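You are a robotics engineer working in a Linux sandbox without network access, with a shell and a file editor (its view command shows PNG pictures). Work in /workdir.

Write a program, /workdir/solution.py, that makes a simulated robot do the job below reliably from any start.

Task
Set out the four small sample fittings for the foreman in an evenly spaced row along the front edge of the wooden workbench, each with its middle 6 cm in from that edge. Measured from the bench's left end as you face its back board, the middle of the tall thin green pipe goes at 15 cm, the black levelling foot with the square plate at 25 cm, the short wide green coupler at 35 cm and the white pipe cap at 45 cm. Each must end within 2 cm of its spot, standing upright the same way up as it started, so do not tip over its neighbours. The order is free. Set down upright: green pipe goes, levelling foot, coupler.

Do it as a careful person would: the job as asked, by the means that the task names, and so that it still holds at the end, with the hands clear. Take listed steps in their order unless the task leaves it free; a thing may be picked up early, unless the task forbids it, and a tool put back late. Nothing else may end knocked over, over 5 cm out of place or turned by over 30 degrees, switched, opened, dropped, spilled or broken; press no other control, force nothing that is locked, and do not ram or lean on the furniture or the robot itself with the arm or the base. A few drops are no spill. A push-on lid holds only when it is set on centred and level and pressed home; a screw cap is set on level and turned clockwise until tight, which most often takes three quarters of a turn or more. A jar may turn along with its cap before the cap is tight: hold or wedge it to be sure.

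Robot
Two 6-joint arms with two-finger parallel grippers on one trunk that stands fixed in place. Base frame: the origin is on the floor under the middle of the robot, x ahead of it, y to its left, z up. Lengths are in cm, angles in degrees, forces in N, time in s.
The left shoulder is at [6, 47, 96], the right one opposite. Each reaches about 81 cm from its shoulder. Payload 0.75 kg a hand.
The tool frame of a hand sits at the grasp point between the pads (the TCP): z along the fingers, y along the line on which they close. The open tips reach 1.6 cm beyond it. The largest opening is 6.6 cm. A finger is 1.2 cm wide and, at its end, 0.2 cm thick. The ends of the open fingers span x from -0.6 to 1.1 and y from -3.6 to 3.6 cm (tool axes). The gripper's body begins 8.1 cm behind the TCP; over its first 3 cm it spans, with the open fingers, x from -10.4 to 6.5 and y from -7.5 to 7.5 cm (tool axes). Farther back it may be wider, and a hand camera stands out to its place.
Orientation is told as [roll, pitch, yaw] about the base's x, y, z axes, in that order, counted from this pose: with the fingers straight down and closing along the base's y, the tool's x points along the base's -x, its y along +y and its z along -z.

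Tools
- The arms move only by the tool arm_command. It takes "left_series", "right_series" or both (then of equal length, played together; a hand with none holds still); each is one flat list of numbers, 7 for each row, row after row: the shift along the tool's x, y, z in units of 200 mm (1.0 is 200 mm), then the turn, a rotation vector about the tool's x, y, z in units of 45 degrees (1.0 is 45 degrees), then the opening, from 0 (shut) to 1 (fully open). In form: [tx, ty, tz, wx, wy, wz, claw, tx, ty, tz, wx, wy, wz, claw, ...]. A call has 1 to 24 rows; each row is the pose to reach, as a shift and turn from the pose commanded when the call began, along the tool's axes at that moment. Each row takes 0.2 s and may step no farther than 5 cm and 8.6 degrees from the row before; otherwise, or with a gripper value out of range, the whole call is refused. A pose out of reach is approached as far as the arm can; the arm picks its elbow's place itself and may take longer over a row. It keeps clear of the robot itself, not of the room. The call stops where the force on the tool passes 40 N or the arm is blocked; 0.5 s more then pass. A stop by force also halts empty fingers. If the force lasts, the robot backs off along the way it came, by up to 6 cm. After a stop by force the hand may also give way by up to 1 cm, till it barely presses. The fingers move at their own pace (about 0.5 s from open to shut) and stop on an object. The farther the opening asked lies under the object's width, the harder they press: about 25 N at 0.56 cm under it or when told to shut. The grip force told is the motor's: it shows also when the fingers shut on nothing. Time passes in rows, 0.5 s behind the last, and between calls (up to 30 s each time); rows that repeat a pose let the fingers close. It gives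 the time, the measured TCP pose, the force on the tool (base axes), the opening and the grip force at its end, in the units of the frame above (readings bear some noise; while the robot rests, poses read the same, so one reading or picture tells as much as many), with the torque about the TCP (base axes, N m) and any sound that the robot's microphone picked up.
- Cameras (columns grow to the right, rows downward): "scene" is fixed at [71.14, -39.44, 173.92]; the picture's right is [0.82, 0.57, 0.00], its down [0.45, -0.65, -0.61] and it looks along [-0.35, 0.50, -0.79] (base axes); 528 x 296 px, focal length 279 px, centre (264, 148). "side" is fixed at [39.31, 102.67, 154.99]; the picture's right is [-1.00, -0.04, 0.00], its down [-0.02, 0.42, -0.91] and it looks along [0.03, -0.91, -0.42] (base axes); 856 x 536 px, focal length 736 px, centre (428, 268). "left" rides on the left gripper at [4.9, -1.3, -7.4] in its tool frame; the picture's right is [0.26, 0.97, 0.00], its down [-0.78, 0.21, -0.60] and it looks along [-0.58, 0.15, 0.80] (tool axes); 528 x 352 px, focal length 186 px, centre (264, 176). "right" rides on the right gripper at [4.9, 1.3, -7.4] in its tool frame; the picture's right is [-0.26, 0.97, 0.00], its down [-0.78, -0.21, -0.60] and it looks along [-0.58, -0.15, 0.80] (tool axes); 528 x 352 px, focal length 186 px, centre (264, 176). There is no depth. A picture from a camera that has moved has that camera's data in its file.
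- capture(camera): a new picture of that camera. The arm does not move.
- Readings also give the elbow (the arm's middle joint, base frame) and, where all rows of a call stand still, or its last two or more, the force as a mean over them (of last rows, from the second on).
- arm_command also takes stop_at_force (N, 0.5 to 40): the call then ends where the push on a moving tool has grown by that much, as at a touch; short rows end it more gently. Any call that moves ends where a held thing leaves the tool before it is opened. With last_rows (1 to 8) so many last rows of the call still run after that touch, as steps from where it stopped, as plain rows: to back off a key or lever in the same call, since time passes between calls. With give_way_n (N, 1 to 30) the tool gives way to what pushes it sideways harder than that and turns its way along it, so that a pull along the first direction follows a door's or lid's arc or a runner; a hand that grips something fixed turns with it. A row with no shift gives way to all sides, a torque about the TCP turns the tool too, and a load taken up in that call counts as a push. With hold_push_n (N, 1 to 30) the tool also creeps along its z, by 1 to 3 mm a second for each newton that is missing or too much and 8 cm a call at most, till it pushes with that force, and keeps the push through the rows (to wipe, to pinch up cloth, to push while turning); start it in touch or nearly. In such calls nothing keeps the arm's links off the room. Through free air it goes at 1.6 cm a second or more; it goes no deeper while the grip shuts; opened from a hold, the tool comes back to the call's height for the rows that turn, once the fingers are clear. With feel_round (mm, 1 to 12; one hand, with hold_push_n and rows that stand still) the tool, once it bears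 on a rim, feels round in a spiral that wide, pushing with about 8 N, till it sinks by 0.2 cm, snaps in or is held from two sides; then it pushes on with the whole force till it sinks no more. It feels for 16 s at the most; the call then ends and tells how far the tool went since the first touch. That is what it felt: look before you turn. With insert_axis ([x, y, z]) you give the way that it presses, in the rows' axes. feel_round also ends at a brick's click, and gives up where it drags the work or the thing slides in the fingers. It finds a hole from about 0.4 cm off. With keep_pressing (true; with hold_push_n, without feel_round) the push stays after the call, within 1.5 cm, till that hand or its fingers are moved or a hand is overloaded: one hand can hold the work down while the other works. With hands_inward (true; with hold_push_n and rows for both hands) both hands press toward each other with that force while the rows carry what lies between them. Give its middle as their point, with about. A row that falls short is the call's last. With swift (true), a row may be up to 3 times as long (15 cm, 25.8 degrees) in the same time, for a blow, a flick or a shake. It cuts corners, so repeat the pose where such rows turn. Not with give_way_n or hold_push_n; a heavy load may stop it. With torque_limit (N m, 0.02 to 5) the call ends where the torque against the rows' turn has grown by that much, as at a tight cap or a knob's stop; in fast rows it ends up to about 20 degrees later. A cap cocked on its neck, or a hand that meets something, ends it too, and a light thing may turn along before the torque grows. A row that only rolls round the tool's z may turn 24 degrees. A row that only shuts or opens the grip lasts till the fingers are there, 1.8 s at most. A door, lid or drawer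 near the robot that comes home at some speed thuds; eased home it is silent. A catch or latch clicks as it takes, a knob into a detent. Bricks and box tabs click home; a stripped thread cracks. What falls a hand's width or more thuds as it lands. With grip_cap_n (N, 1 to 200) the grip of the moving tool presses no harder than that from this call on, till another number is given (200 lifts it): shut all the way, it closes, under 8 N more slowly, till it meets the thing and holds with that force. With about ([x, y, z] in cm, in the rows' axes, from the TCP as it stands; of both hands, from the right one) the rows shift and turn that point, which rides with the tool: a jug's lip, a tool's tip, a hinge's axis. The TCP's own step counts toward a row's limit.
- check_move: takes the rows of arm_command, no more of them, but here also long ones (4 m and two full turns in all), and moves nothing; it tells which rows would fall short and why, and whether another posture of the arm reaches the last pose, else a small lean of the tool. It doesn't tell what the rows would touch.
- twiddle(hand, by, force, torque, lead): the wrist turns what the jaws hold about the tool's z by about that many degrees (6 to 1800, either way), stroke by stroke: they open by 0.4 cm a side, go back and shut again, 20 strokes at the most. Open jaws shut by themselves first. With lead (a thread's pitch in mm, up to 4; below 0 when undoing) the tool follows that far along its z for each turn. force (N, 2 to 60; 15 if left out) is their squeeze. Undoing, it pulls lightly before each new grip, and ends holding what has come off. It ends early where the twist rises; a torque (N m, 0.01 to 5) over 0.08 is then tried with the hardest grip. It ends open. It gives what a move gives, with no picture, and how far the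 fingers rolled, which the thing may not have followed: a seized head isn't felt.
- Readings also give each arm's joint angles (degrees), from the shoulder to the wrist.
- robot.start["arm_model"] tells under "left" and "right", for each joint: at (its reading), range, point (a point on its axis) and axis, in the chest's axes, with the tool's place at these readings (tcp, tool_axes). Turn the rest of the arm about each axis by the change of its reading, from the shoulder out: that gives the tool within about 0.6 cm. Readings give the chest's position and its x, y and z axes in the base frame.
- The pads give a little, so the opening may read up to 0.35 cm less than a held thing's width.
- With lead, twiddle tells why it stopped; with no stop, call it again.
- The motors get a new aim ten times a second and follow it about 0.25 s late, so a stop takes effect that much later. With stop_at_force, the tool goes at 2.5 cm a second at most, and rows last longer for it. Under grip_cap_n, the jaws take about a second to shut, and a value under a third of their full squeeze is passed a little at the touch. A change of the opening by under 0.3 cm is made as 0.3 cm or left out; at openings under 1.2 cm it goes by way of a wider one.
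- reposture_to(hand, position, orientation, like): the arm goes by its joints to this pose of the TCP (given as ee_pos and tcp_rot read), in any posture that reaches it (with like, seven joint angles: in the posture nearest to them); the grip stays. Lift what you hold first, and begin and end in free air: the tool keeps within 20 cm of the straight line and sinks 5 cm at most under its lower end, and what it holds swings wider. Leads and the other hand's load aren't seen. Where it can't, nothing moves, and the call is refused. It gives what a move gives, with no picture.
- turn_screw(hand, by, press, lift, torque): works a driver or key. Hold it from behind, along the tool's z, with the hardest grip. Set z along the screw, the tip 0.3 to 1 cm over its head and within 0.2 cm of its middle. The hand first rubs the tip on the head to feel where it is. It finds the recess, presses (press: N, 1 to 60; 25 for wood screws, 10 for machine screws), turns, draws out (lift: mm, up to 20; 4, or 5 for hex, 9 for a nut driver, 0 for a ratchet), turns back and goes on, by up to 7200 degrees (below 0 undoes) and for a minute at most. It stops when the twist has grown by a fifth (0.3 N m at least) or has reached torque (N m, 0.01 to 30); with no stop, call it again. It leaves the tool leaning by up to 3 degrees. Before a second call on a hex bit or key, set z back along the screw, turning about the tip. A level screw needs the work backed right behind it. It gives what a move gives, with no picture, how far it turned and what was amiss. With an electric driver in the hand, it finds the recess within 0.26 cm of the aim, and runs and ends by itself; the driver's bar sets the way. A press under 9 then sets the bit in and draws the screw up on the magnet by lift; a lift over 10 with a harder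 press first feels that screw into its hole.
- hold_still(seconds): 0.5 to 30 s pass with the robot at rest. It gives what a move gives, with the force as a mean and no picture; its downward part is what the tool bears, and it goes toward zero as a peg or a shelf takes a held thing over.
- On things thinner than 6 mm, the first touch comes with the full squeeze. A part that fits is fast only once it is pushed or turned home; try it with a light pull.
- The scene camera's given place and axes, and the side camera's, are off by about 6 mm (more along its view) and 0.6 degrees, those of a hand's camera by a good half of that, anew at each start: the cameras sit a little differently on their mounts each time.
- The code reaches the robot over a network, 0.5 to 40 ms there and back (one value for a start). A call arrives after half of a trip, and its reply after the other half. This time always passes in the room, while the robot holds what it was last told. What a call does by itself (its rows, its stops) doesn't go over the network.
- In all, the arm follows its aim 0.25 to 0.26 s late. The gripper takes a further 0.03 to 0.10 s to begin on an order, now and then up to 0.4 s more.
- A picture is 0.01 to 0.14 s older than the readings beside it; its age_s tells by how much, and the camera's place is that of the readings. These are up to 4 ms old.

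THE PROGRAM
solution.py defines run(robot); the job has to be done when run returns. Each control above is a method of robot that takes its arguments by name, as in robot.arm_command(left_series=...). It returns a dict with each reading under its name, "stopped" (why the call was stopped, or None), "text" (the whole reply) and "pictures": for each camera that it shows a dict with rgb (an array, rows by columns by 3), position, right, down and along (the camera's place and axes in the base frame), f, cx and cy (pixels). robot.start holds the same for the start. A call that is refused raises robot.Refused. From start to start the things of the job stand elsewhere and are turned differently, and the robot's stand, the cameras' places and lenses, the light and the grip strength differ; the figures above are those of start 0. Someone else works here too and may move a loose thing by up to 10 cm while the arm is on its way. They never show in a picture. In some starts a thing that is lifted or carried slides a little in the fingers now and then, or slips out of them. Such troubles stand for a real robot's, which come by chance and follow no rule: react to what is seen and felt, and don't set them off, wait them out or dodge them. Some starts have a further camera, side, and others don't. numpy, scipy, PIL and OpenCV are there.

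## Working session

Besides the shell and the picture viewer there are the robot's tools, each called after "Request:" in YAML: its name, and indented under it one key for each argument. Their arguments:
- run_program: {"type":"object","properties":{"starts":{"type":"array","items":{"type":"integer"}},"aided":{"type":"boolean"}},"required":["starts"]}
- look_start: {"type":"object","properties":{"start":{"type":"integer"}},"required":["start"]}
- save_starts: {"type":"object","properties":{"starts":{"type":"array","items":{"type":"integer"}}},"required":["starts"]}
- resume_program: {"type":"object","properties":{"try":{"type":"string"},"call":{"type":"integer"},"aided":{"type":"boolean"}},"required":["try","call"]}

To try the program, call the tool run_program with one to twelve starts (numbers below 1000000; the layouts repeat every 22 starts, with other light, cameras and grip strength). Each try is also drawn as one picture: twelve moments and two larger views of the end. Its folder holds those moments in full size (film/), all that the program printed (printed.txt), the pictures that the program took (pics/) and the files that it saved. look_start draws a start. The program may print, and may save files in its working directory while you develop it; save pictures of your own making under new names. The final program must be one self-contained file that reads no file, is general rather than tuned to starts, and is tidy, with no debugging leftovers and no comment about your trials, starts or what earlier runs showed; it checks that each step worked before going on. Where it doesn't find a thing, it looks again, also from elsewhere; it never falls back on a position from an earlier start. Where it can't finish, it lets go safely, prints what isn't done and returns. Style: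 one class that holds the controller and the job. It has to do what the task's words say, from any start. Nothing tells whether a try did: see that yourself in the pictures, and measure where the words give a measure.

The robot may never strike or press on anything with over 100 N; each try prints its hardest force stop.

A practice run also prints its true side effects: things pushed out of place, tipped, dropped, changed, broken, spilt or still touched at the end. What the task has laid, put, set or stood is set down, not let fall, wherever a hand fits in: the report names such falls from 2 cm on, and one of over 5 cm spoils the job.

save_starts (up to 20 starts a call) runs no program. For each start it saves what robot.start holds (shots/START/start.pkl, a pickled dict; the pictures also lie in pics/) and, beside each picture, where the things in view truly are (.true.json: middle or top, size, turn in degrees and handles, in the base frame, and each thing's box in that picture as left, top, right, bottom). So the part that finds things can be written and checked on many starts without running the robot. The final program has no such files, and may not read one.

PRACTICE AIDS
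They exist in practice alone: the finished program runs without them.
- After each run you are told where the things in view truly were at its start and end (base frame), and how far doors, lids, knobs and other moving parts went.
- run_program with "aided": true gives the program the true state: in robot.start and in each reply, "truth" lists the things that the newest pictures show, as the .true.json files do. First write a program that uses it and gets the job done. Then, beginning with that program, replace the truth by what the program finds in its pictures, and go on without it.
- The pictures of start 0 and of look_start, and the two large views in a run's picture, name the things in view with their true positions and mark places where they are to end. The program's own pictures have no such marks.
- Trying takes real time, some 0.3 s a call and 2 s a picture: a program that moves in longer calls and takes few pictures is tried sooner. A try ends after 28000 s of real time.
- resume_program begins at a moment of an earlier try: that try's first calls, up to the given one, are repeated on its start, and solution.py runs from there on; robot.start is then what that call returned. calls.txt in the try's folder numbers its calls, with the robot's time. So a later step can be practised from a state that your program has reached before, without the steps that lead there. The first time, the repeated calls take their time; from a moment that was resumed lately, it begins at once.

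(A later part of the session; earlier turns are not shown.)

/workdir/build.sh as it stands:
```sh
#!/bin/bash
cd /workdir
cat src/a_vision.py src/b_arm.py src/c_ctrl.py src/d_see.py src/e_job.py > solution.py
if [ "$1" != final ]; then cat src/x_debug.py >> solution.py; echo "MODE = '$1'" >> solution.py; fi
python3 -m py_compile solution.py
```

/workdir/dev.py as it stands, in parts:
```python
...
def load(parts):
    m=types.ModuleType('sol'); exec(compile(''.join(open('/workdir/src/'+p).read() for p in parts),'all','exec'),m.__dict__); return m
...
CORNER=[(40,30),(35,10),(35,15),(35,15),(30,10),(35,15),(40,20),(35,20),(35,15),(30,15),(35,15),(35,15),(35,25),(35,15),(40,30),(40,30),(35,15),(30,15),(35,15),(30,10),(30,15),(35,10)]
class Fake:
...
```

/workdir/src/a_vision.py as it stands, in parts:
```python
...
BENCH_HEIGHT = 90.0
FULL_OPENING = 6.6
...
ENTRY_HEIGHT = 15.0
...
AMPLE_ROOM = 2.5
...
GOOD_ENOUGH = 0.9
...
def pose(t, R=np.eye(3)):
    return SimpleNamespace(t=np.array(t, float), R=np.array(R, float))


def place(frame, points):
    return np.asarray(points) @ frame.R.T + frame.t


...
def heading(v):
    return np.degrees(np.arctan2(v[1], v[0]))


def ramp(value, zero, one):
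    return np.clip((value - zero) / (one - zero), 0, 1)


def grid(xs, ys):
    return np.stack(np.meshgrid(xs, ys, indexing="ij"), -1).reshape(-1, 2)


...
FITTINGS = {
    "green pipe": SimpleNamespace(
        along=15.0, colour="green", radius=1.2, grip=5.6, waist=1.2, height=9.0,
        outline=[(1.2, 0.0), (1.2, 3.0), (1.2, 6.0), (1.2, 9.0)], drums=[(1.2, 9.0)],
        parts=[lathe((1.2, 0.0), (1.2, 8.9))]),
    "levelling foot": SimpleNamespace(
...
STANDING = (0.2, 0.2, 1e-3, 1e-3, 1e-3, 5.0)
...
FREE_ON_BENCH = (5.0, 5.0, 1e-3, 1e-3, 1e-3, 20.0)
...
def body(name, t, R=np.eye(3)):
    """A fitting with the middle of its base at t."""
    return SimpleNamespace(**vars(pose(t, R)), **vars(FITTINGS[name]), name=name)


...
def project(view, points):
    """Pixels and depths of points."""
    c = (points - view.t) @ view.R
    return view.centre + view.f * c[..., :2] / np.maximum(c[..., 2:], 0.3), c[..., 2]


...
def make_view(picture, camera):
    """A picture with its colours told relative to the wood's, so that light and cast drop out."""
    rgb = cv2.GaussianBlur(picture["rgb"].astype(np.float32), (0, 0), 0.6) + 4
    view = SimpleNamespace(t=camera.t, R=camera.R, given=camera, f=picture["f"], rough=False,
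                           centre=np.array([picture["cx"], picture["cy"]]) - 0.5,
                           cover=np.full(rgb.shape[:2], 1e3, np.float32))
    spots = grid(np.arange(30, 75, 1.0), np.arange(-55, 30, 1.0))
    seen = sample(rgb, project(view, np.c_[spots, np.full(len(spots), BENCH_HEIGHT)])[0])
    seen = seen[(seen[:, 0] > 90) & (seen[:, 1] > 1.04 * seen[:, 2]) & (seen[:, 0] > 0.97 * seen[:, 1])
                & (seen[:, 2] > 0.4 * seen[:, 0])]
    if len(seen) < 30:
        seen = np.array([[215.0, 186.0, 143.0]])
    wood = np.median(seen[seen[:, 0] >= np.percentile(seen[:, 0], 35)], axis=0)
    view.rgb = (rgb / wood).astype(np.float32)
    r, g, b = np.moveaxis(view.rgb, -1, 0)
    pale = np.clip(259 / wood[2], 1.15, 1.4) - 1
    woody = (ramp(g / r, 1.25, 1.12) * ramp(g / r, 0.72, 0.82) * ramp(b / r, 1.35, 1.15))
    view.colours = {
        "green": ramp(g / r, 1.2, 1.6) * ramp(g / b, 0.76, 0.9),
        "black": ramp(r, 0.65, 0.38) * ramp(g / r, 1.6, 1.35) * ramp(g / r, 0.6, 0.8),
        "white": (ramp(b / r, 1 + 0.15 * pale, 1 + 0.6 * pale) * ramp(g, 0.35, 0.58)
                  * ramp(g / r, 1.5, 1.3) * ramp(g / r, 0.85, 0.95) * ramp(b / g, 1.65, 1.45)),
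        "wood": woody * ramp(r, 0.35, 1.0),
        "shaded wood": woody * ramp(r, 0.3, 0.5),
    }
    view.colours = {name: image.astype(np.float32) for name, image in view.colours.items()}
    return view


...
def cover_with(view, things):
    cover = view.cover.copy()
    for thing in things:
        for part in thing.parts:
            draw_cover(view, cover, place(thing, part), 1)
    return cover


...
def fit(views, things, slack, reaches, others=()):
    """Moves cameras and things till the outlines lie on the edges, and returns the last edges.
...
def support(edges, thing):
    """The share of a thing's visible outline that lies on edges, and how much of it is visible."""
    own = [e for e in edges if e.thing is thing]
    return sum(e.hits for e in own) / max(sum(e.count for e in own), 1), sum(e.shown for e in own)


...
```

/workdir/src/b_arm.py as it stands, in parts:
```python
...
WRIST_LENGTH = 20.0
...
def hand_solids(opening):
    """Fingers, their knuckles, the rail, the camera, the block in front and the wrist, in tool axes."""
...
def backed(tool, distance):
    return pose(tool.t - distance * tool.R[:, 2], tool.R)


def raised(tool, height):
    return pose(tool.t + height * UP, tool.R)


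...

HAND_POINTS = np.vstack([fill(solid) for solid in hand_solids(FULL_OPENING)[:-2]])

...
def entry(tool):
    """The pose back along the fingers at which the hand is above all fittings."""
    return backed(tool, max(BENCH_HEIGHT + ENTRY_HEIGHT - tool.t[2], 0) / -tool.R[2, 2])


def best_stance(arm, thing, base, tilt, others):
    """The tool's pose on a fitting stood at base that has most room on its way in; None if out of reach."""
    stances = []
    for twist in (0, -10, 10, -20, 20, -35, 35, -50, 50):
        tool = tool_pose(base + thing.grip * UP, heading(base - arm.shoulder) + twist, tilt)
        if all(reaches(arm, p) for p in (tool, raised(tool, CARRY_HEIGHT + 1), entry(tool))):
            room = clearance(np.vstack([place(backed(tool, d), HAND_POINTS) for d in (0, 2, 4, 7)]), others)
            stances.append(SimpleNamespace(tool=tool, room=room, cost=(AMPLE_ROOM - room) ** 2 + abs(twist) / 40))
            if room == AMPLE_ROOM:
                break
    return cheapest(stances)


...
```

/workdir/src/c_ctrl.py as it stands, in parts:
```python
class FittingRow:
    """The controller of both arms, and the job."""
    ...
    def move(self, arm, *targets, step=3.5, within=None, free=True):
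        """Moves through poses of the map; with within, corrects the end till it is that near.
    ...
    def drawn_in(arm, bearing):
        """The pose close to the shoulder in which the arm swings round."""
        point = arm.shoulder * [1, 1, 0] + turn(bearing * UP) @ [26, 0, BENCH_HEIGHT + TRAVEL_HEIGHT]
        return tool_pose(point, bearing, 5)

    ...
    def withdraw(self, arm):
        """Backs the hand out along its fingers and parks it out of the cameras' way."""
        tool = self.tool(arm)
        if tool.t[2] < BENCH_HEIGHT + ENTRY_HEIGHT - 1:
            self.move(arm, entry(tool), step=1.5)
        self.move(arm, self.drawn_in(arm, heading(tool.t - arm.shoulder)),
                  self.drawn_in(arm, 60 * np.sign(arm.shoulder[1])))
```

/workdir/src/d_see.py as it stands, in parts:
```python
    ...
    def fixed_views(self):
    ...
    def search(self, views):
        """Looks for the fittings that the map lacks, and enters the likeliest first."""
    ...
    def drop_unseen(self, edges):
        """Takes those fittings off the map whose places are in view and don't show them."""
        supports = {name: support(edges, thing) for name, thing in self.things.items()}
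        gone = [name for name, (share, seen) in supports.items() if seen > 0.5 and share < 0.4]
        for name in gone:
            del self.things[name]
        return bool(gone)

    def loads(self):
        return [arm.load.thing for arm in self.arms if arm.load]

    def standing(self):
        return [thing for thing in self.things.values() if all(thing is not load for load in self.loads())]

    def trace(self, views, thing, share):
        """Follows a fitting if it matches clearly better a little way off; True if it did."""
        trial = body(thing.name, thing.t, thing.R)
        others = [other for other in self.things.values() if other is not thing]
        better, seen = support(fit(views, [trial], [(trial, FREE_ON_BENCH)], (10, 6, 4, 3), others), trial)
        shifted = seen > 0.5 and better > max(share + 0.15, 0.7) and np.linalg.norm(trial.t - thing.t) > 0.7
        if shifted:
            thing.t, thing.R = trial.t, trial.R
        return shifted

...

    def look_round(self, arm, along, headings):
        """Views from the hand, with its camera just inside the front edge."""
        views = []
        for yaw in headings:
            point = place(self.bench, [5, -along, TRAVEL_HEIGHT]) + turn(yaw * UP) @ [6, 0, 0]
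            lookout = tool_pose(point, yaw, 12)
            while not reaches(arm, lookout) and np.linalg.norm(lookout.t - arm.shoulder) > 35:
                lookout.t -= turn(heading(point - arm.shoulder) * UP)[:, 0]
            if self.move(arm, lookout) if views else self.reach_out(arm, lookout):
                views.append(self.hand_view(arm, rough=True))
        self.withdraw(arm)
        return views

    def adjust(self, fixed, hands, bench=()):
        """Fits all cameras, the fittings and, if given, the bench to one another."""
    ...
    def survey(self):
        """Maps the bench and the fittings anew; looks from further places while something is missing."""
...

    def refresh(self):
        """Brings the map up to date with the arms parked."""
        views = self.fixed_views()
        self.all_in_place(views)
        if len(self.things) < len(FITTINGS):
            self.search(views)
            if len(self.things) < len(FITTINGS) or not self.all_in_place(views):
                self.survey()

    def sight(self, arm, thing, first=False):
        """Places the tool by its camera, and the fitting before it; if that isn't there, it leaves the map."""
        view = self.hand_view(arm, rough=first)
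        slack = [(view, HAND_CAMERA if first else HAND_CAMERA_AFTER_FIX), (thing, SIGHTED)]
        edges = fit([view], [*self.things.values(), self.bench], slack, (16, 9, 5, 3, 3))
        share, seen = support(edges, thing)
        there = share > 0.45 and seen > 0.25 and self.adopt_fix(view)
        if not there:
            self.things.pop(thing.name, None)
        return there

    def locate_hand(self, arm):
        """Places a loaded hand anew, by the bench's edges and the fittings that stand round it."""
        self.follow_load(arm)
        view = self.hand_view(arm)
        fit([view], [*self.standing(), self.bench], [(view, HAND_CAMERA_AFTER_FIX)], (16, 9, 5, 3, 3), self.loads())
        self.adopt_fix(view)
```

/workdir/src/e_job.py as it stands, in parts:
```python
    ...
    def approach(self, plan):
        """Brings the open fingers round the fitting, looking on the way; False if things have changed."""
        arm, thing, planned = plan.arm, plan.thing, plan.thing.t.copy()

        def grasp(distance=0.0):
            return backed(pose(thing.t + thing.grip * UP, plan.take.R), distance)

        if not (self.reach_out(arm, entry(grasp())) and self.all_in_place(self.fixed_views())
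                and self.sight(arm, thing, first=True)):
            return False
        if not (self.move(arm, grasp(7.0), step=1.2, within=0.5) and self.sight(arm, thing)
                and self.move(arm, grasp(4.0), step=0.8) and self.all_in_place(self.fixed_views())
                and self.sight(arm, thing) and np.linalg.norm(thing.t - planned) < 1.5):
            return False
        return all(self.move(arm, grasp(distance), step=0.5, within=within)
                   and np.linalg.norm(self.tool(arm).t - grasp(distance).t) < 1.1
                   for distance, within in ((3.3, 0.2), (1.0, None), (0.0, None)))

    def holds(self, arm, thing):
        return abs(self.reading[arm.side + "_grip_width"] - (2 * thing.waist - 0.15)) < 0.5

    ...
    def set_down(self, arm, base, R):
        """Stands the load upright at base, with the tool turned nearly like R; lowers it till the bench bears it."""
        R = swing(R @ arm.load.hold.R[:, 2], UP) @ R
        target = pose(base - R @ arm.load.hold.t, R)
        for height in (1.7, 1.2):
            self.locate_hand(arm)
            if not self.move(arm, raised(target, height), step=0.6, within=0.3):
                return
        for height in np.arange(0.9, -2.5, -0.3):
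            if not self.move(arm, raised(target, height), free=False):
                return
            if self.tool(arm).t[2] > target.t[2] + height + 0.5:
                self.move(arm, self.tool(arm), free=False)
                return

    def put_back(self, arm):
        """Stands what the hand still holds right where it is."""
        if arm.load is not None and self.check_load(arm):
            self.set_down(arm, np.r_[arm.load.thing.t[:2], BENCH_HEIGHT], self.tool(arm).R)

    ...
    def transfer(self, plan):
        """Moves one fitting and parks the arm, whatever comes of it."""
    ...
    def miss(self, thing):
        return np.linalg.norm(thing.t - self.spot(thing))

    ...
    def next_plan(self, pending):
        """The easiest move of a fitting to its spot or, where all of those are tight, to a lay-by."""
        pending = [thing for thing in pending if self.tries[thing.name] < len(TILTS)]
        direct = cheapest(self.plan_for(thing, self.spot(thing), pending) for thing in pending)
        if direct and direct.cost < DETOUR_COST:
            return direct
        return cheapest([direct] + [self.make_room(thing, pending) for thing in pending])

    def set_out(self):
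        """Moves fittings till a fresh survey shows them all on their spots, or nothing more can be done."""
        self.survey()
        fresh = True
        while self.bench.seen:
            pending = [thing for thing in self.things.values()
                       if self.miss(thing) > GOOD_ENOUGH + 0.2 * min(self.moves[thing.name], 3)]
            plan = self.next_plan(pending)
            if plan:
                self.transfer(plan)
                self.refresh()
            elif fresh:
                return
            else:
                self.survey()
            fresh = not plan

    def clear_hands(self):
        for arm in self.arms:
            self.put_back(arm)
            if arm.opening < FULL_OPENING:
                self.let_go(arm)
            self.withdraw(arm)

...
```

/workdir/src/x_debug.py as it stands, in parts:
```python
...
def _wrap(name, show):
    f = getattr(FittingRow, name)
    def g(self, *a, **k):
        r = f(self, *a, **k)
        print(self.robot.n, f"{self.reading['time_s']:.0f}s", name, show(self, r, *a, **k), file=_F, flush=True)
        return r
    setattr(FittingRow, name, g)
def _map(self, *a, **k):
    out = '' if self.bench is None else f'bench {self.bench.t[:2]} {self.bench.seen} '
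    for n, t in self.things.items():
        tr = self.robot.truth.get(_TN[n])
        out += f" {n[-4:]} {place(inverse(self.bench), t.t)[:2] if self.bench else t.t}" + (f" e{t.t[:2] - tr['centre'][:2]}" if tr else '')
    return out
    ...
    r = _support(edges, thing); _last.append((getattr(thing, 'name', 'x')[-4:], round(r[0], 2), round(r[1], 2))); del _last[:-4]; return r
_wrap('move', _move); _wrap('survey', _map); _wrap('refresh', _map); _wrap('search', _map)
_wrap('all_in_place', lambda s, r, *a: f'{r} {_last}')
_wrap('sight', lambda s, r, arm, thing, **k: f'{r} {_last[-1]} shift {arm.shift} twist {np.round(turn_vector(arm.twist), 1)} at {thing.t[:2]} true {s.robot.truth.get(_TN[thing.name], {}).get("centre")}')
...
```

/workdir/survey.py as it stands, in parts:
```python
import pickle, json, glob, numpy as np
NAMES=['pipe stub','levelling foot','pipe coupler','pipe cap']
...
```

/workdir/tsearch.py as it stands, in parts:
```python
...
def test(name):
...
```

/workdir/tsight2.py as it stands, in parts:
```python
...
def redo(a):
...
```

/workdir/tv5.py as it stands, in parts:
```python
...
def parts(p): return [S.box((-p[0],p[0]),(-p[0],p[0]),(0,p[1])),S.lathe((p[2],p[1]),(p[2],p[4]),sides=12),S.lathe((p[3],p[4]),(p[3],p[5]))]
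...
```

View /workdir/v/m4.png

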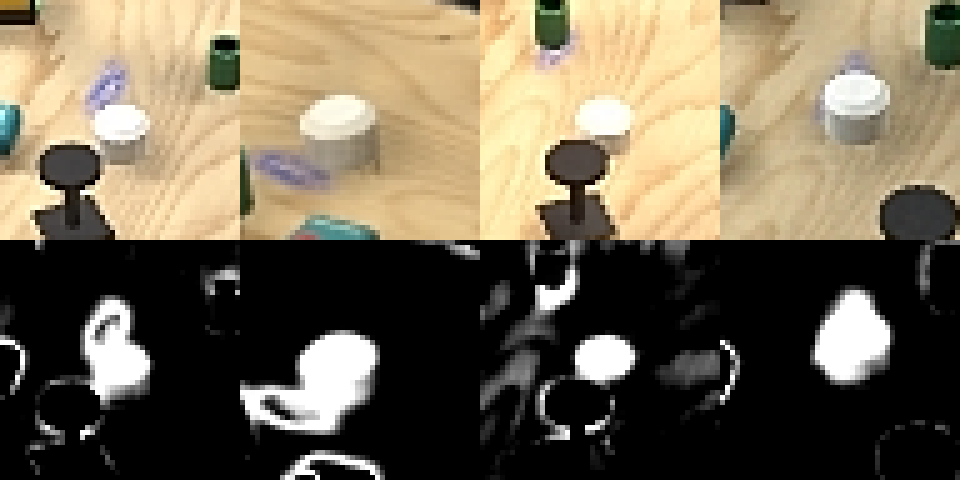

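```bash
cd /workdir && cat > tstain.py <<'E'
from dev import *
import glob, tsight2 as T
from survey import truth
S=T.S; out={'hand':([],[]),'scene':([],[]),'side':([],[])}
def add(key,v,things,bench):
    cap=[t for t in things if t.name=='pipe cap']
    if not cap: return
    cap=cap[0]; m=np.zeros(v.cover.shape,'u1'); cv2.fillConvexPoly(m,cv2.convexHull(S.project(v,S.place(cap,cap.parts[0]))[0].round().astype('i4')),1)
    k=5 if key=='hand' else 3; free=S.cover_with(v,[t for t in things if t is not cap])>500
    inner=(cv2.erode(m,np.ones((k,k)))>0)&free
    g=S.place(bench,np.c_[S.grid(np.arange(4,25,.1),np.arange(-55,-20,.1)),np.zeros(210*350)]); uv,z=S.project(v,g); uv=uv[z>2].round().astype(int); h,w=m.shape
    uv=uv[(uv>=0).all(1)&(uv[:,0]<w)&(uv[:,1]<h)]; b=np.zeros_like(m); b[uv[:,1],uv[:,0]]=1
    al=cv2.dilate((S.cover_with(v,things)<500).astype('u1'),np.ones((2*k+3,)*2))==0
    r,gg,bb=np.moveaxis(v.rgb,-1,0); f=(gg/r-1)-0.17*(bb/r-1); st=(b>0)&al&(v.colours['white']>.5)
    if inner.sum()>20: out[key][0].append(np.percentile(f[inner],[10,50]))
    if st.sum()>15: out[key][1].append(np.percentile(f[st],[50,80]))
for a in T.A[::2]:
    if a['ok'] and a['name']=='pipe cap':
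        r,v,t,things,j,arm=T.redo(a); add('hand',v,things,j.bench)
for d in sorted(glob.glob('runs/011*')+glob.glob('runs/00[89]*')):
    s=int(d.split('start')[1]); st,L,M=pickle.load(open(d+'/log.pkl','rb')); F=Fake(st); j=S.FittingRow(F)
    n=next(i for i,x in enumerate(L) if x[0]=='capture'); j.reading=L[n-1][2]
    for x in L[n:n+2]: F.pics.update(x[2]['pictures'])
    V=j.fixed_views(); j.search(V); j.adjust(V,[])
    for k,v in zip(j.cameras,V): add(k,v,list(j.things.values()),S.pose([*CORNER[s%22],90]))
np.set_printoptions(precision=3)
for k,(c,s) in out.items(): print(k,len(c),'cap p10',np.percentile(np.array(c)[:,0],[0,10,50]),'p50',np.percentile(np.array(c)[:,1],[0,10,50]),len(s),'stain p50',np.percentile(np.array(s)[:,0],[10,50,90]),'p80',np.percentile(np.array(s)[:,1],[10,50,90]))
E
time python3 tstain.py
```

```text
hand 56 cap p10 [-0.016 -0.002  0.009] p50 [0.011 0.03  0.041] 55 stain p50 [-0.026 -0.019 -0.012] p80 [-0.017 -0.011 -0.004]
scene 32 cap p10 [0.003 0.008 0.023] p50 [0.044 0.046 0.055] 27 stain p50 [-0.031 -0.019 -0.012] p80 [-0.022 -0.01  -0.003]
side 32 cap p10 [-0.016  0.009  0.023] p50 [0.028 0.044 0.056] 32 stain p50 [-0.03  -0.018 -0.013] p80 [-0.021 -0.009 -0.003]
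real	0m49.766s
user	0m56.756s
sys	0m1.570s
```

```bash
cd /workdir && cat > tsearch2.py <<'E'
import tsearch as TS, tsight3 as T3
from multiprocessing import Pool
O='ramp(g / r, 0.85, 0.95) * ramp(b / g, 1.65, 1.45)'
st=lambda a,b:(O,f'ramp((g - 0.83 * r - 0.17 * b) / r, {a}, {b}) * ramp(b / g, 1.65, 1.45)')
half=[(T3.W,'ramp(b / r, 1 + 0.15 * pale, 1 + 0.45 * pale)')]
V={'st':[st(-.012,.008)],'st half':half+[st(-.012,.008)],'st sat':TS.sat+[st(-.012,.008)],'st half ch':half+[st(-.012,.008),TS.ch]}
TS.V.update(V); T3.V.update(V)
def both(n): return TS.test(n)+'\n'+T3.test(n).split('\n')[-1]
if __name__=='__main__': print('\n'.join(Pool(2).map(both,V,1)))
E
time OMP_NUM_THREADS=1 python3 tsearch2.py
```

```text
st
  ['scene'] cap err [0.24 0.6 ] bad [] missing [(1101, 'pler')]
  ['scene', 'side'] cap err [0.11 0.21] bad [] missing []
   pipe cap sup [0.38 0.59 0.71 0.78] fails 1 change [0.   0.02 0.48]
st half
  ['scene'] cap err [0.16 0.37] bad [] missing [(1101, 'pler')]
  ['scene', 'side'] cap err [0.11 0.26] bad [] missing []
   pipe cap sup [0.38 0.66 0.75 0.8 ] fails 1 change [0.01 0.03 1.03]
st sat
  ['scene'] cap err [0.16 0.46] bad [] missing [(1101, 'pler')]
  ['scene', 'side'] cap err [0.12 0.23] bad [] missing []
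   pipe cap sup [0.39 0.71 0.78 0.81] fails 1 change [0.01 0.04 0.88]
st half ch
  ['scene'] cap err [0.15 0.45] bad [] missing [(1101, 'pler')]
  ['scene', 'side'] cap err [0.1  0.22] bad [] missing []
   pipe cap sup [0.35 0.7  0.8  0.84] fails 1 change [0.02 0.1  0.89]
real	2m57.491s
user	5m41.203s
sys	0m6.989s
```

```bash
cd /workdir && awk '$1>=134 && $1<=140' runs/013_start10/dbg.txt | grep -v "^left\|^right\|^chest" | cut -c1-200; awk '$1>=32 && $1<=37' runs/013_start3/dbg.txt | grep -v "^left\|^right\|^chest"| cut -c1-200; python3 - <<'E'
import pickle,numpy as np
np.set_printoptions(precision=2,suppress=True,linewidth=200)
for d,n in(('013_start10',134),('013_start3',32)):
    st,L,M=pickle.load(open(f'runs/{d}/log.pkl','rb'))
    for m in M:
        if n-2<=m['n']<=n+4: print(m['n'],m['ok'],'q',m['q'],'aim-q',m['aim']-m['q'],'bias',m['sag'],m['tool'])
    print([l for l in L[n-1][2]['text'].splitlines() if 'stop' in l or 'command' in l])
E
```

```text
134 STOP time_s: 188.4
134 188s move l False to [ 41.41 -10.4   99.36] err [-0.06  0.05 -0.09] [0.2 0.1 0. ] F [-18.1, 28.0, -9.3] w 5.22
136 194s move l True to [ 39.64  -7.54 103.89] err [ 0.07 -0.19 -0.98] [0.6 0.5 0. ] F [17.9, -28.0, 6.0] w 6.58
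137 194s sight True ('foot', 0.94, 0.95) shift [ 0.14  0.04 -0.09] twist [-0.9 -0.  -0.4] at [ 41.31 -10.23] true [41.0, -10.3, 93.7]
138 196s move l True to [ 39.1   -6.44 105.  ] err [ 0.01 -0.12 -0.23] [-0.2 -0.1  0. ] F [17.0, -26.8, 6.1] w 6.58
140 204s move l True to [ 19.01  69.51 111.  ] err [-0.12 -0.66  0.71] [ 0.7 -1.2 -0.3] F [3.4, 5.4, 0.4] w 6.58
32 STOP time_s: 60.0
32 60s move r False to [ 41.36 -10.    98.9 ] err [ 0.03 -0.2   0.34] [ 0.3 -0.5 -0.5] F [-2.9, -3.9, -3.0] w 4.57
32 60s check_load False ('pler', 1.0, 0.56) w 4.57 hold [ 3.57 -0.03  5.68] [-0.5  -0.   -0.87] base [ 54.47 -13.71  91.67] true [[39.6, -10.8, 93.7], 0]
34 66s move r True to [ 39.24 -12.35 104.42] err [ 0.04  0.02 -0.39] [-0.1  0.1  0.2] F [0.9, 1.3, -8.6] w 6.55
35 66s sight True ('foot', 0.98, 0.71) shift [-0.13  0.46  0.59] twist [ 2.5 -1.6 -0.4] at [ 39.96 -10.89] true [39.6, -10.8, 93.7]
37 72s move r True to [ 19.   -69.53 111.  ] err [ 0.61 -0.19 -0.32] [ 0.2  0.3 -0.1] F [-4.3, 7.6, -5.7] w 6.55
133 True q [57.82 48.84 32.21  1.9  63.64 -2.17] aim-q [-0.36 -0.44  0.    1.35 -0.51 -0.36] bias [-0.19 -0.27 -0.67  0.98 -0.08 -0.17] [ 41.47 -10.48  99.85]
134 False q [57.78 48.38 33.99  2.2  62.82 -2.29] aim-q [-0.24 -1.75 -0.49  1.18 -0.29 -0.26] bias [-0.24 -0.35 -0.35  1.18 -0.09 -0.26] [ 41.35 -10.36  99.27]
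135 True q [57.77 48.49 34.48  2.27 62.23 -2.27] aim-q [-0.23 -1.85 -0.96  1.12  0.29 -0.28] bias [-0.24 -0.35 -0.35  1.18 -0.09 -0.26] [ 41.38 -10.42  98.92]
136 True q [57.75 38.87 44.19  2.3  62.94 -2.2 ] aim-q [-0.28 -3.99  0.23  1.18 -0.14 -0.36] bias [-0.24 -0.35 -0.35  1.18 -0.09 -0.26] [ 39.7   -7.73 102.91]
138 True q [57.74 34.64 47.56  2.3  63.59 -2.18] aim-q [-0.42 -3.6  -0.29  1.2   0.56 -0.36] bias [-0.27 -1.05 -0.12  1.18 -0.14 -0.33] [ 39.11  -6.56 104.77]
['stops so far: 1, the hardest at 40 N', 'stopped in row 1 (left hand): the force on the tool passed its limit at 40 N (the readings are from after the stop); the commanded pose is now the measured one']
32 False q [45.34 12.25 92.52  3.51 46.86 -3.3 ] aim-q [ 0.01 -1.14  0.39 -0.11 -0.59  0.4 ] bias [ 0.01 -0.32  0.54 -0.11 -0.4   0.4 ] [ 41.38 -10.19  99.24]
33 True q [45.32 12.23 92.54  3.67 46.77 -3.43] aim-q [ 0.03 -1.13  0.39 -0.25 -0.5   0.52] bias [ 0.01 -0.32  0.54 -0.11 -0.4   0.4 ] [ 41.38 -10.16  99.26]
34 True q [45.23  4.95 93.03  3.49 53.77 -3.24] aim-q [ 0.08 -2.34 -0.3  -0.36  0.02  0.82] bias [ 0.01 -0.32  0.54 -0.11 -0.4   0.4 ] [ 39.28 -12.33 104.03]
['stopped in row 17 (right hand): the held thing left the tool; the commanded pose is now the measured one']
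```

```bash
cd /workdir && cat > sub.py <<'E'
def sub(p,*pairs):
    s=open(p).read()
    for a,b in pairs:
        if isinstance(a,tuple): a=s[s.index(a[0]):s.index(a[1])]
        assert s.count(a)==1,(p,a,s.count(a))
        s=s.replace(a,b)
    open(p,'w').write(s)
E
python3 - <<'E'
from sub import sub
sub('src/a_vision.py',(('        "white": (ramp','        "wood": woody'),'''        "white": (ramp(b / r, 1 + 0.12 * pale, 1 + 0.4 * pale) * ramp(g, 0.3, 0.48) * ramp(g / r, 1.5, 1.3)
                  * ramp(b / g, 1.65, 1.45) * ramp(violet, 0.012, -0.008)),
'''),('''    woody = (ramp(g / r, 1.25, 1.12) * ramp(g / r, 0.72, 0.82) * ramp(b / r, 1.35, 1.15))
''','''    violet = (0.83 * r + 0.17 * b - g) / r
    woody = ramp(g / r, 1.25, 1.12) * ramp(g / r, 0.72, 0.82) * ramp(b / r, 1.35, 1.15)
'''))
sub('src/d_see.py',(('    def trace(','    def look_round('),'''    def has_shifted(self, views, thing, share):
        """Whether a fitting matches clearly better a little way off than where the map has it."""
        trial = body(thing.name, thing.t, thing.R)
        others = [other for other in self.things.values() if other is not thing]
        better, seen = support(fit(views, [trial], [(trial, FREE_ON_BENCH)], (10, 6, 4, 3), others), trial)
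        return seen > 0.5 and better > max(share + 0.15, 0.7) and np.linalg.norm(trial.t - thing.t) > 0.7

    def all_in_place(self):
        """Checks the standing fittings in the fixed views; those that have been moved leave the map."""
        views, things = self.fixed_views(), self.standing()
        if not things:
            return True
        edges = fit(views, things, [(thing, STANDING) for thing in things], (4, 3), self.loads())
        for thing in things:
            if self.has_shifted(views, thing, support(edges, thing)[0]):
                del self.things[thing.name]
        self.drop_unseen(edges)
        return len(self.standing()) == len(things)

'''),(('    def refresh(','    def sight('),''),
('''        supports = {name: support(edges, thing) for name, thing in self.things.items()}
        gone = [name for name, (share, seen) in supports.items() if seen > 0.5 and share < 0.4]
        for name in gone:
            del self.things[name]
        return bool(gone)
''','''        for thing in list(self.things.values()):
            share, seen = support(edges, thing)
            if seen > 0.5 and share < 0.4:
                del self.things[thing.name]
'''))
s=open('src/e_job.py').read().replace('self.all_in_place(self.fixed_views())','self.all_in_place()'); open('src/e_job.py','w').write(s)
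sub('src/e_job.py',(('        for height in (1.7, 1.2):','    def put_back('),'''        for height in (1.7, 1.2):
            self.locate_hand(arm)
            if not self.move(arm, raised(target, height), step=0.6, within=0.3):
                target.t[:2] = self.tool(arm).t[:2]
                break
        for height in np.arange(0.9, -2.5, -0.3):
            if not self.holds(arm, arm.load.thing):
                break
            stopped = not self.move(arm, raised(target, height), free=False)
            gap = self.tool(arm).t[2] - target.t[2]
            if gap > height + 0.5 or (stopped and gap < 0.3):
                break
        self.move(arm, self.tool(arm), free=False)

'''),(('        self.survey()\n        fresh = True','    def clear_hands('),'''        self.survey()
        while self.bench.seen and self.move_next():
            while len(self.things) == len(FITTINGS) and self.all_in_place() and self.move_next():
                pass
            self.survey()

'''),('''    def set_out(self):''','''    def move_next(self):
        """Moves one of the fittings that are off their spots; False if there is no such move."""
        pending = [thing for thing in self.things.values()
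                   if self.miss(thing) > GOOD_ENOUGH + 0.2 * min(self.moves[thing.name], 3)]
        plan = self.next_plan(pending)
        if plan:
            self.transfer(plan)
        return plan is not None

    def set_out(self):'''))
sub('src/c_ctrl.py',(('        tool = self.tool(arm)\n        if tool.t[2] < BENCH','        self.move(arm, self.drawn_in(arm, heading(tool.t'),''),
('''        self.move(arm, self.drawn_in(arm, heading(tool.t - arm.shoulder)),
                  self.drawn_in(arm, 60 * np.sign(arm.shoulder[1])))
''','''        for _ in range(5):
            tool = self.tool(arm)
            if tool.t[2] < BENCH_HEIGHT + ENTRY_HEIGHT - 1.5:
                self.move(arm, entry(tool), step=1.5)
            elif self.move(arm, self.drawn_in(arm, heading(tool.t - arm.shoulder)),
                           self.drawn_in(arm, 60 * np.sign(arm.shoulder[1]))):
                return
'''))
sub('src/b_arm.py',('''            stances.append(SimpleNamespace(tool=tool, room=room, cost=(AMPLE_ROOM - room) ** 2 + abs(twist) / 40))
''','''            stretch = np.linalg.norm(backed(tool, WRIST_LENGTH).t - arm.shoulder) / arm.length
            cost = (AMPLE_ROOM - room) ** 2 + abs(twist) / 40 + 18 * max(stretch - 0.9, 0)
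            stances.append(SimpleNamespace(tool=tool, room=room, cost=cost))
'''))
sub('src/x_debug.py',(" _wrap('refresh', _map);",""),("_wrap('all_in_place', lambda s, r, *a: f'{r} {_last}')","_wrap('all_in_place', lambda s, r, *a: f'{r} {list(s.things)} {_map(s)}')"))
E
./build.sh; python3 tplan.py | cut -c1-200; sed -n '/def move_next/,$p' src/e_job.py
```

```text
0  |  cap r t30 y0,0 c0.2 n2 h2 | pipe l t35 y0,-0 c0.6 n2 h2 | foot r t40 y0,0 c0.8 n2 h2 | pler r t25 y-0,0 c1.1 n2 h2 0.2s
1  | foot r t30 y0,0 c0.0 n2 h2 |  cap r t30 y0,0 c0.0 n2 h2 | pipe l t30 y0,0 c0.2 n2 h2 | pler r t25 y0,20 c0.9 n2 h2 0.3s
2  | pipe l t30 y0,-0 c0.0 n2 h2 | foot r t30 y0,0 c0.0 n2 h2 | pler r t30 y0,0 c0.0 n3 h2 |  cap r t30 y0,0 c0.0 n2 h2 0.1s
3  | pipe l t30 y0,-0 c0.0 n2 h2 | foot r t30 y0,0 c0.0 n2 h2 |  cap r t30 y0,0 c0.0 n2 h2 | pler r t25 y-20,10 c1.6 n3 h2 0.2s
4  | pipe l t30 y0,0 c0.0 n2 h2 | foot r t30 y0,-0 c0.0 n2 h2 | pler r t30 y0,0 c0.0 n2 h2 |  cap r t30 y0,0 c0.0 n3 h2 0.1s
5  | foot r t30 y0,0 c0.0 n2 h2 | pler r t30 y10,0 c0.3 n3 h2 |  cap r t30 y0,0 c0.0 n2 h2 | pipe l t40 y0,0 c0.9 n2 h2 0.3s
6  | pler r t30 y-0,0 c0.0 n2 h2 |  cap r t30 y-0,0 c0.0 n2 h2 | pipe l t30 y0,0 c0.0 n2 h2 | foot r t35 y0,0 c0.3 n2 h2 0.1s
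7  | pipe l t30 y0,-0 c0.0 n2 h2 | pler r t30 y0,0 c0.0 n2 h2 |  cap r t30 y-0,-0 c0.0 n3 h2 | foot r t35 y0,-0 c0.4 n2 h2 0.3s
8  | pipe l t30 y0,0 c0.0 n2 h2 | foot r t30 y0,0 c0.0 n2 h2 |  cap r t30 y-0,-0 c0.0 n2 h2 | pler r t25 y-0,10 c1.1 n2 h2 0.3s
9  | pipe l t30 y0,0 c0.0 n2 h2 | foot r t30 y0,0 c0.0 n2 h2 | pler r t30 y0,0 c0.0 n3 h2 |  cap r t30 y50,0 c1.3 n3 h2 0.4s
10  | pler r t30 y0,0 c0.0 n2 h2 |  cap r t30 y0,-0 c0.0 n3 h2 | foot l t45 y0,0 c1.1 n2 h2 | pipe l t50 y0,0 c1.3 n2 h2 0.6s
11  | pler r t30 y0,-0 c0.0 n2 h2 | pipe l t35 y0,0 c0.4 n2 h2 | foot r t30 y0,-0 c0.1 n2 h2 |  cap r t30 y10,0 c0.4 n3 h2 0.4s
12  | pipe l t30 y0,0 c0.1 n2 h2 | foot r t30 y0,0 c0.2 n2 h2 |  cap r t30 y-50,-35 c2.5 n3 h2 | pler r t25 y-50,0 c2.6 n3 h2 0.8s
13  |  cap r t30 y0,0 c0.0 n2 h2 | pipe l t30 y0,-0 c0.1 n2 h2 | foot r t40 y0,0 c0.7 n2 h2 | pler r t25 y0,10 c1.1 n2 h2 0.5s
14  | foot l t35 y0,0 c0.3 n2 h2 |  cap r t30 y-0,0 c0.0 n2 h2 | pipe l t35 y-0,0 c0.6 n2 h2 | pler r t25 y-0,-0 c1.2 n3 h2 0.3s
15  | pipe l t30 y0,0 c0.0 n2 h2 |  cap r t30 y0,0 c0.0 n2 h2 | foot r t40 y0,0 c0.8 n2 h2 | pler r t25 y0,0 c1.2 n3 h2 0.2s
16  |  cap r t30 y0,0 c0.0 n2 h2 | pipe l t35 y0,0 c0.3 n2 h2 | foot r t40 y0,0 c0.7 n2 h2 | pler r t25 y0,10 c1.1 n2 h2 0.4s
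17  | pipe l t30 y0,-0 c0.0 n2 h2 | foot r t30 y0,0 c0.0 n2 h2 | pler r t30 y0,0 c0.0 n2 h2 |  cap r t30 y0,-0 c0.0 n2 h2 0.1s
18  | foot r t30 y0,0 c0.0 n2 h2 | pler r t30 y0,0 c0.0 n2 h2 |  cap r t30 y-0,0 c0.0 n3 h2 | pipe l t40 y0,0 c0.7 n2 h2 0.2s
19  |  cap r t30 y-0,0 c0.0 n2 h2 | pipe r t30 y-20,0 c0.5 n2 h2 | foot r t30 y0,0 c0.0 n2 h2 | pler r t25 y-0,20 c1.1 n3 h2 0.5s
20  | pipe l t30 y-0,0 c0.0 n2 h2 | foot r t30 y0,0 c0.0 n2 h2 | pler r t30 y0,0 c0.0 n2 h2 |  cap r t30 y0,0 c0.0 n2 h2 0.2s
21  | foot r t30 y-0,0 c0.0 n2 h2 |  cap r t30 y0,0 c0.0 n2 h2 | pipe l t35 y-0,0 c0.6 n2 h2 | pler r t25 y0,20 c0.9 n2 h2 0.4s
    def move_next(self):
        """Moves one of the fittings that are off their spots; False if there is no such move."""
        pending = [thing for thing in self.things.values()
                   if self.miss(thing) > GOOD_ENOUGH + 0.2 * min(self.moves[thing.name], 3)]
        plan = self.next_plan(pending)
        if plan:
            self.transfer(plan)
        return plan is not None

    def set_out(self):
        """Moves fittings till a fresh survey shows them all on their spots, or nothing more can be done."""
        self.survey()
        while self.bench.seen and self.move_next():
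            while len(self.things) == len(FITTINGS) and self.all_in_place() and self.move_next():
                pass
            self.survey()

    def clear_hands(self):
        for arm in self.arms:
            self.put_back(arm)
            if arm.opening < FULL_OPENING:
                self.let_go(arm)
            self.withdraw(arm)

    def report(self):
        for name in FITTINGS:
            if self.bench is None or not self.bench.seen:
                print(f"Not done: the {name}; the bench's edges were not found.")
            elif name not in self.things:
                print(f"Not done: the {name} was not found standing on the bench.")
            else:
                miss = self.miss(self.things[name])
                print(f"{'Done' if miss < TOLERANCE else 'Not done'}: the {name} is {miss:.1f} cm from its spot.")

    def attempt(self, *steps):
        """Runs the steps in turn; False if a refused call or a failed fit cut them short."""
        try:
            for step in steps:
                step()
        except (self.robot.Refused, ValueError, cv2.error) as error:
            print("Interrupted:", error)
            return False
        return True

    def run(self):
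        for arm in self.arms:
            self.calibrate_mount(arm)
        if not any(self.attempt(self.clear_hands, self.set_out) for _ in range(3)):
            self.attempt(self.clear_hands)
        self.report()


def run(robot):
    FittingRow(robot).run()
```

```bash
cd /workdir && python3 - <<'E'
from sub import sub
sub('src/e_job.py',(('    def set_out(self):','    def clear_hands('),'''    def map_holds(self):
        return self.bench.seen and len(self.things) == len(FITTINGS) and self.all_in_place()

    def set_out(self):
        """Moves fittings till a fresh survey shows them all on their spots, or nothing more can be done."""
        idle_surveys = 0
        while idle_surveys < 3:
            self.survey()
            if self.bench.seen and self.move_next():
                while self.map_holds() and self.move_next():
                    pass
            elif self.map_holds():
                return
            else:
                idle_surveys += 1

'''))
sub('src/b_arm.py',('hand_solids(FULL_OPENING)[:-2]','hand_solids(FULL_OPENING)'))
E
./build.sh; python3 tplan.py | awk '{print}' | grep "PARK\|STUCK\|c[2-9]\." | cut -c1-200; python3 tplan.py 4 | cut -c1-220
```

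```text
12  | pipe l t30 y0,0 c0.1 n2 h2 | foot r t30 y0,0 c0.2 n2 h2 |  cap r t30 y-50,-35 c2.5 n3 h2 | pler r t25 y-50,0 c2.6 n3 h2 1.0s
19  |  cap r t30 y-0,0 c0.0 n2 h2 | pipe r t30 y-20,0 c0.5 n2 h2 | foot r t30 y0,0 c0.0 n2 h2 | pler r t25 y0,20 c3.4 n3 h2 0.6s
9  | pipe l t30 y0,0 c0.0 n2 h2 | foot r t30 y0,0 c0.0 n2 h2 | pler r t30 y0,0 c4.0 n2 h2 PARK |  cap r t30 y0,0 c0.0 n2 h2 | pler r t25 y0,10 c1.0 n2 h2 1.9s
18  | foot r t30 y0,0 c0.0 n2 h2 |  cap r t30 y0,-10 c0.4 n2 h2 | pipe l t40 y0,0 c0.7 n2 h2 | pler r t30 y20,0 c4.8 n3 h2 PARK | pler r t25 y0,10 c1.4 n2 h2 2.2s
19  |  cap r t30 y-0,0 c0.0 n2 h2 | pipe r t30 y-20,0 c0.5 n2 h2 | foot r t30 y0,0 c0.0 n2 h2 | pler r t25 y0,20 c3.3 n3 h2 0.9s
12  | pipe l t30 y0,0 c0.1 n2 h2 | foot r t30 y0,0 c0.2 n2 h2 |  cap r t25 y0,0 c4.8 n2 h2 PARK | pler r t30 y-0,0 c0.0 n2 h2 |  cap r t30 y0,-0 c0.3 n2 h2 3.4s
12  | pipe l t30 y0,0 c0.1 n2 h2 | foot r t30 y0,0 c0.2 n2 h2 | pler r t30 y0,10 c4.9 n3 h2 PARK |  cap r t30 y0,-0 c0.0 n2 h2 | pler r t30 y10,0 c2.3 n3 h2 3.2s
```

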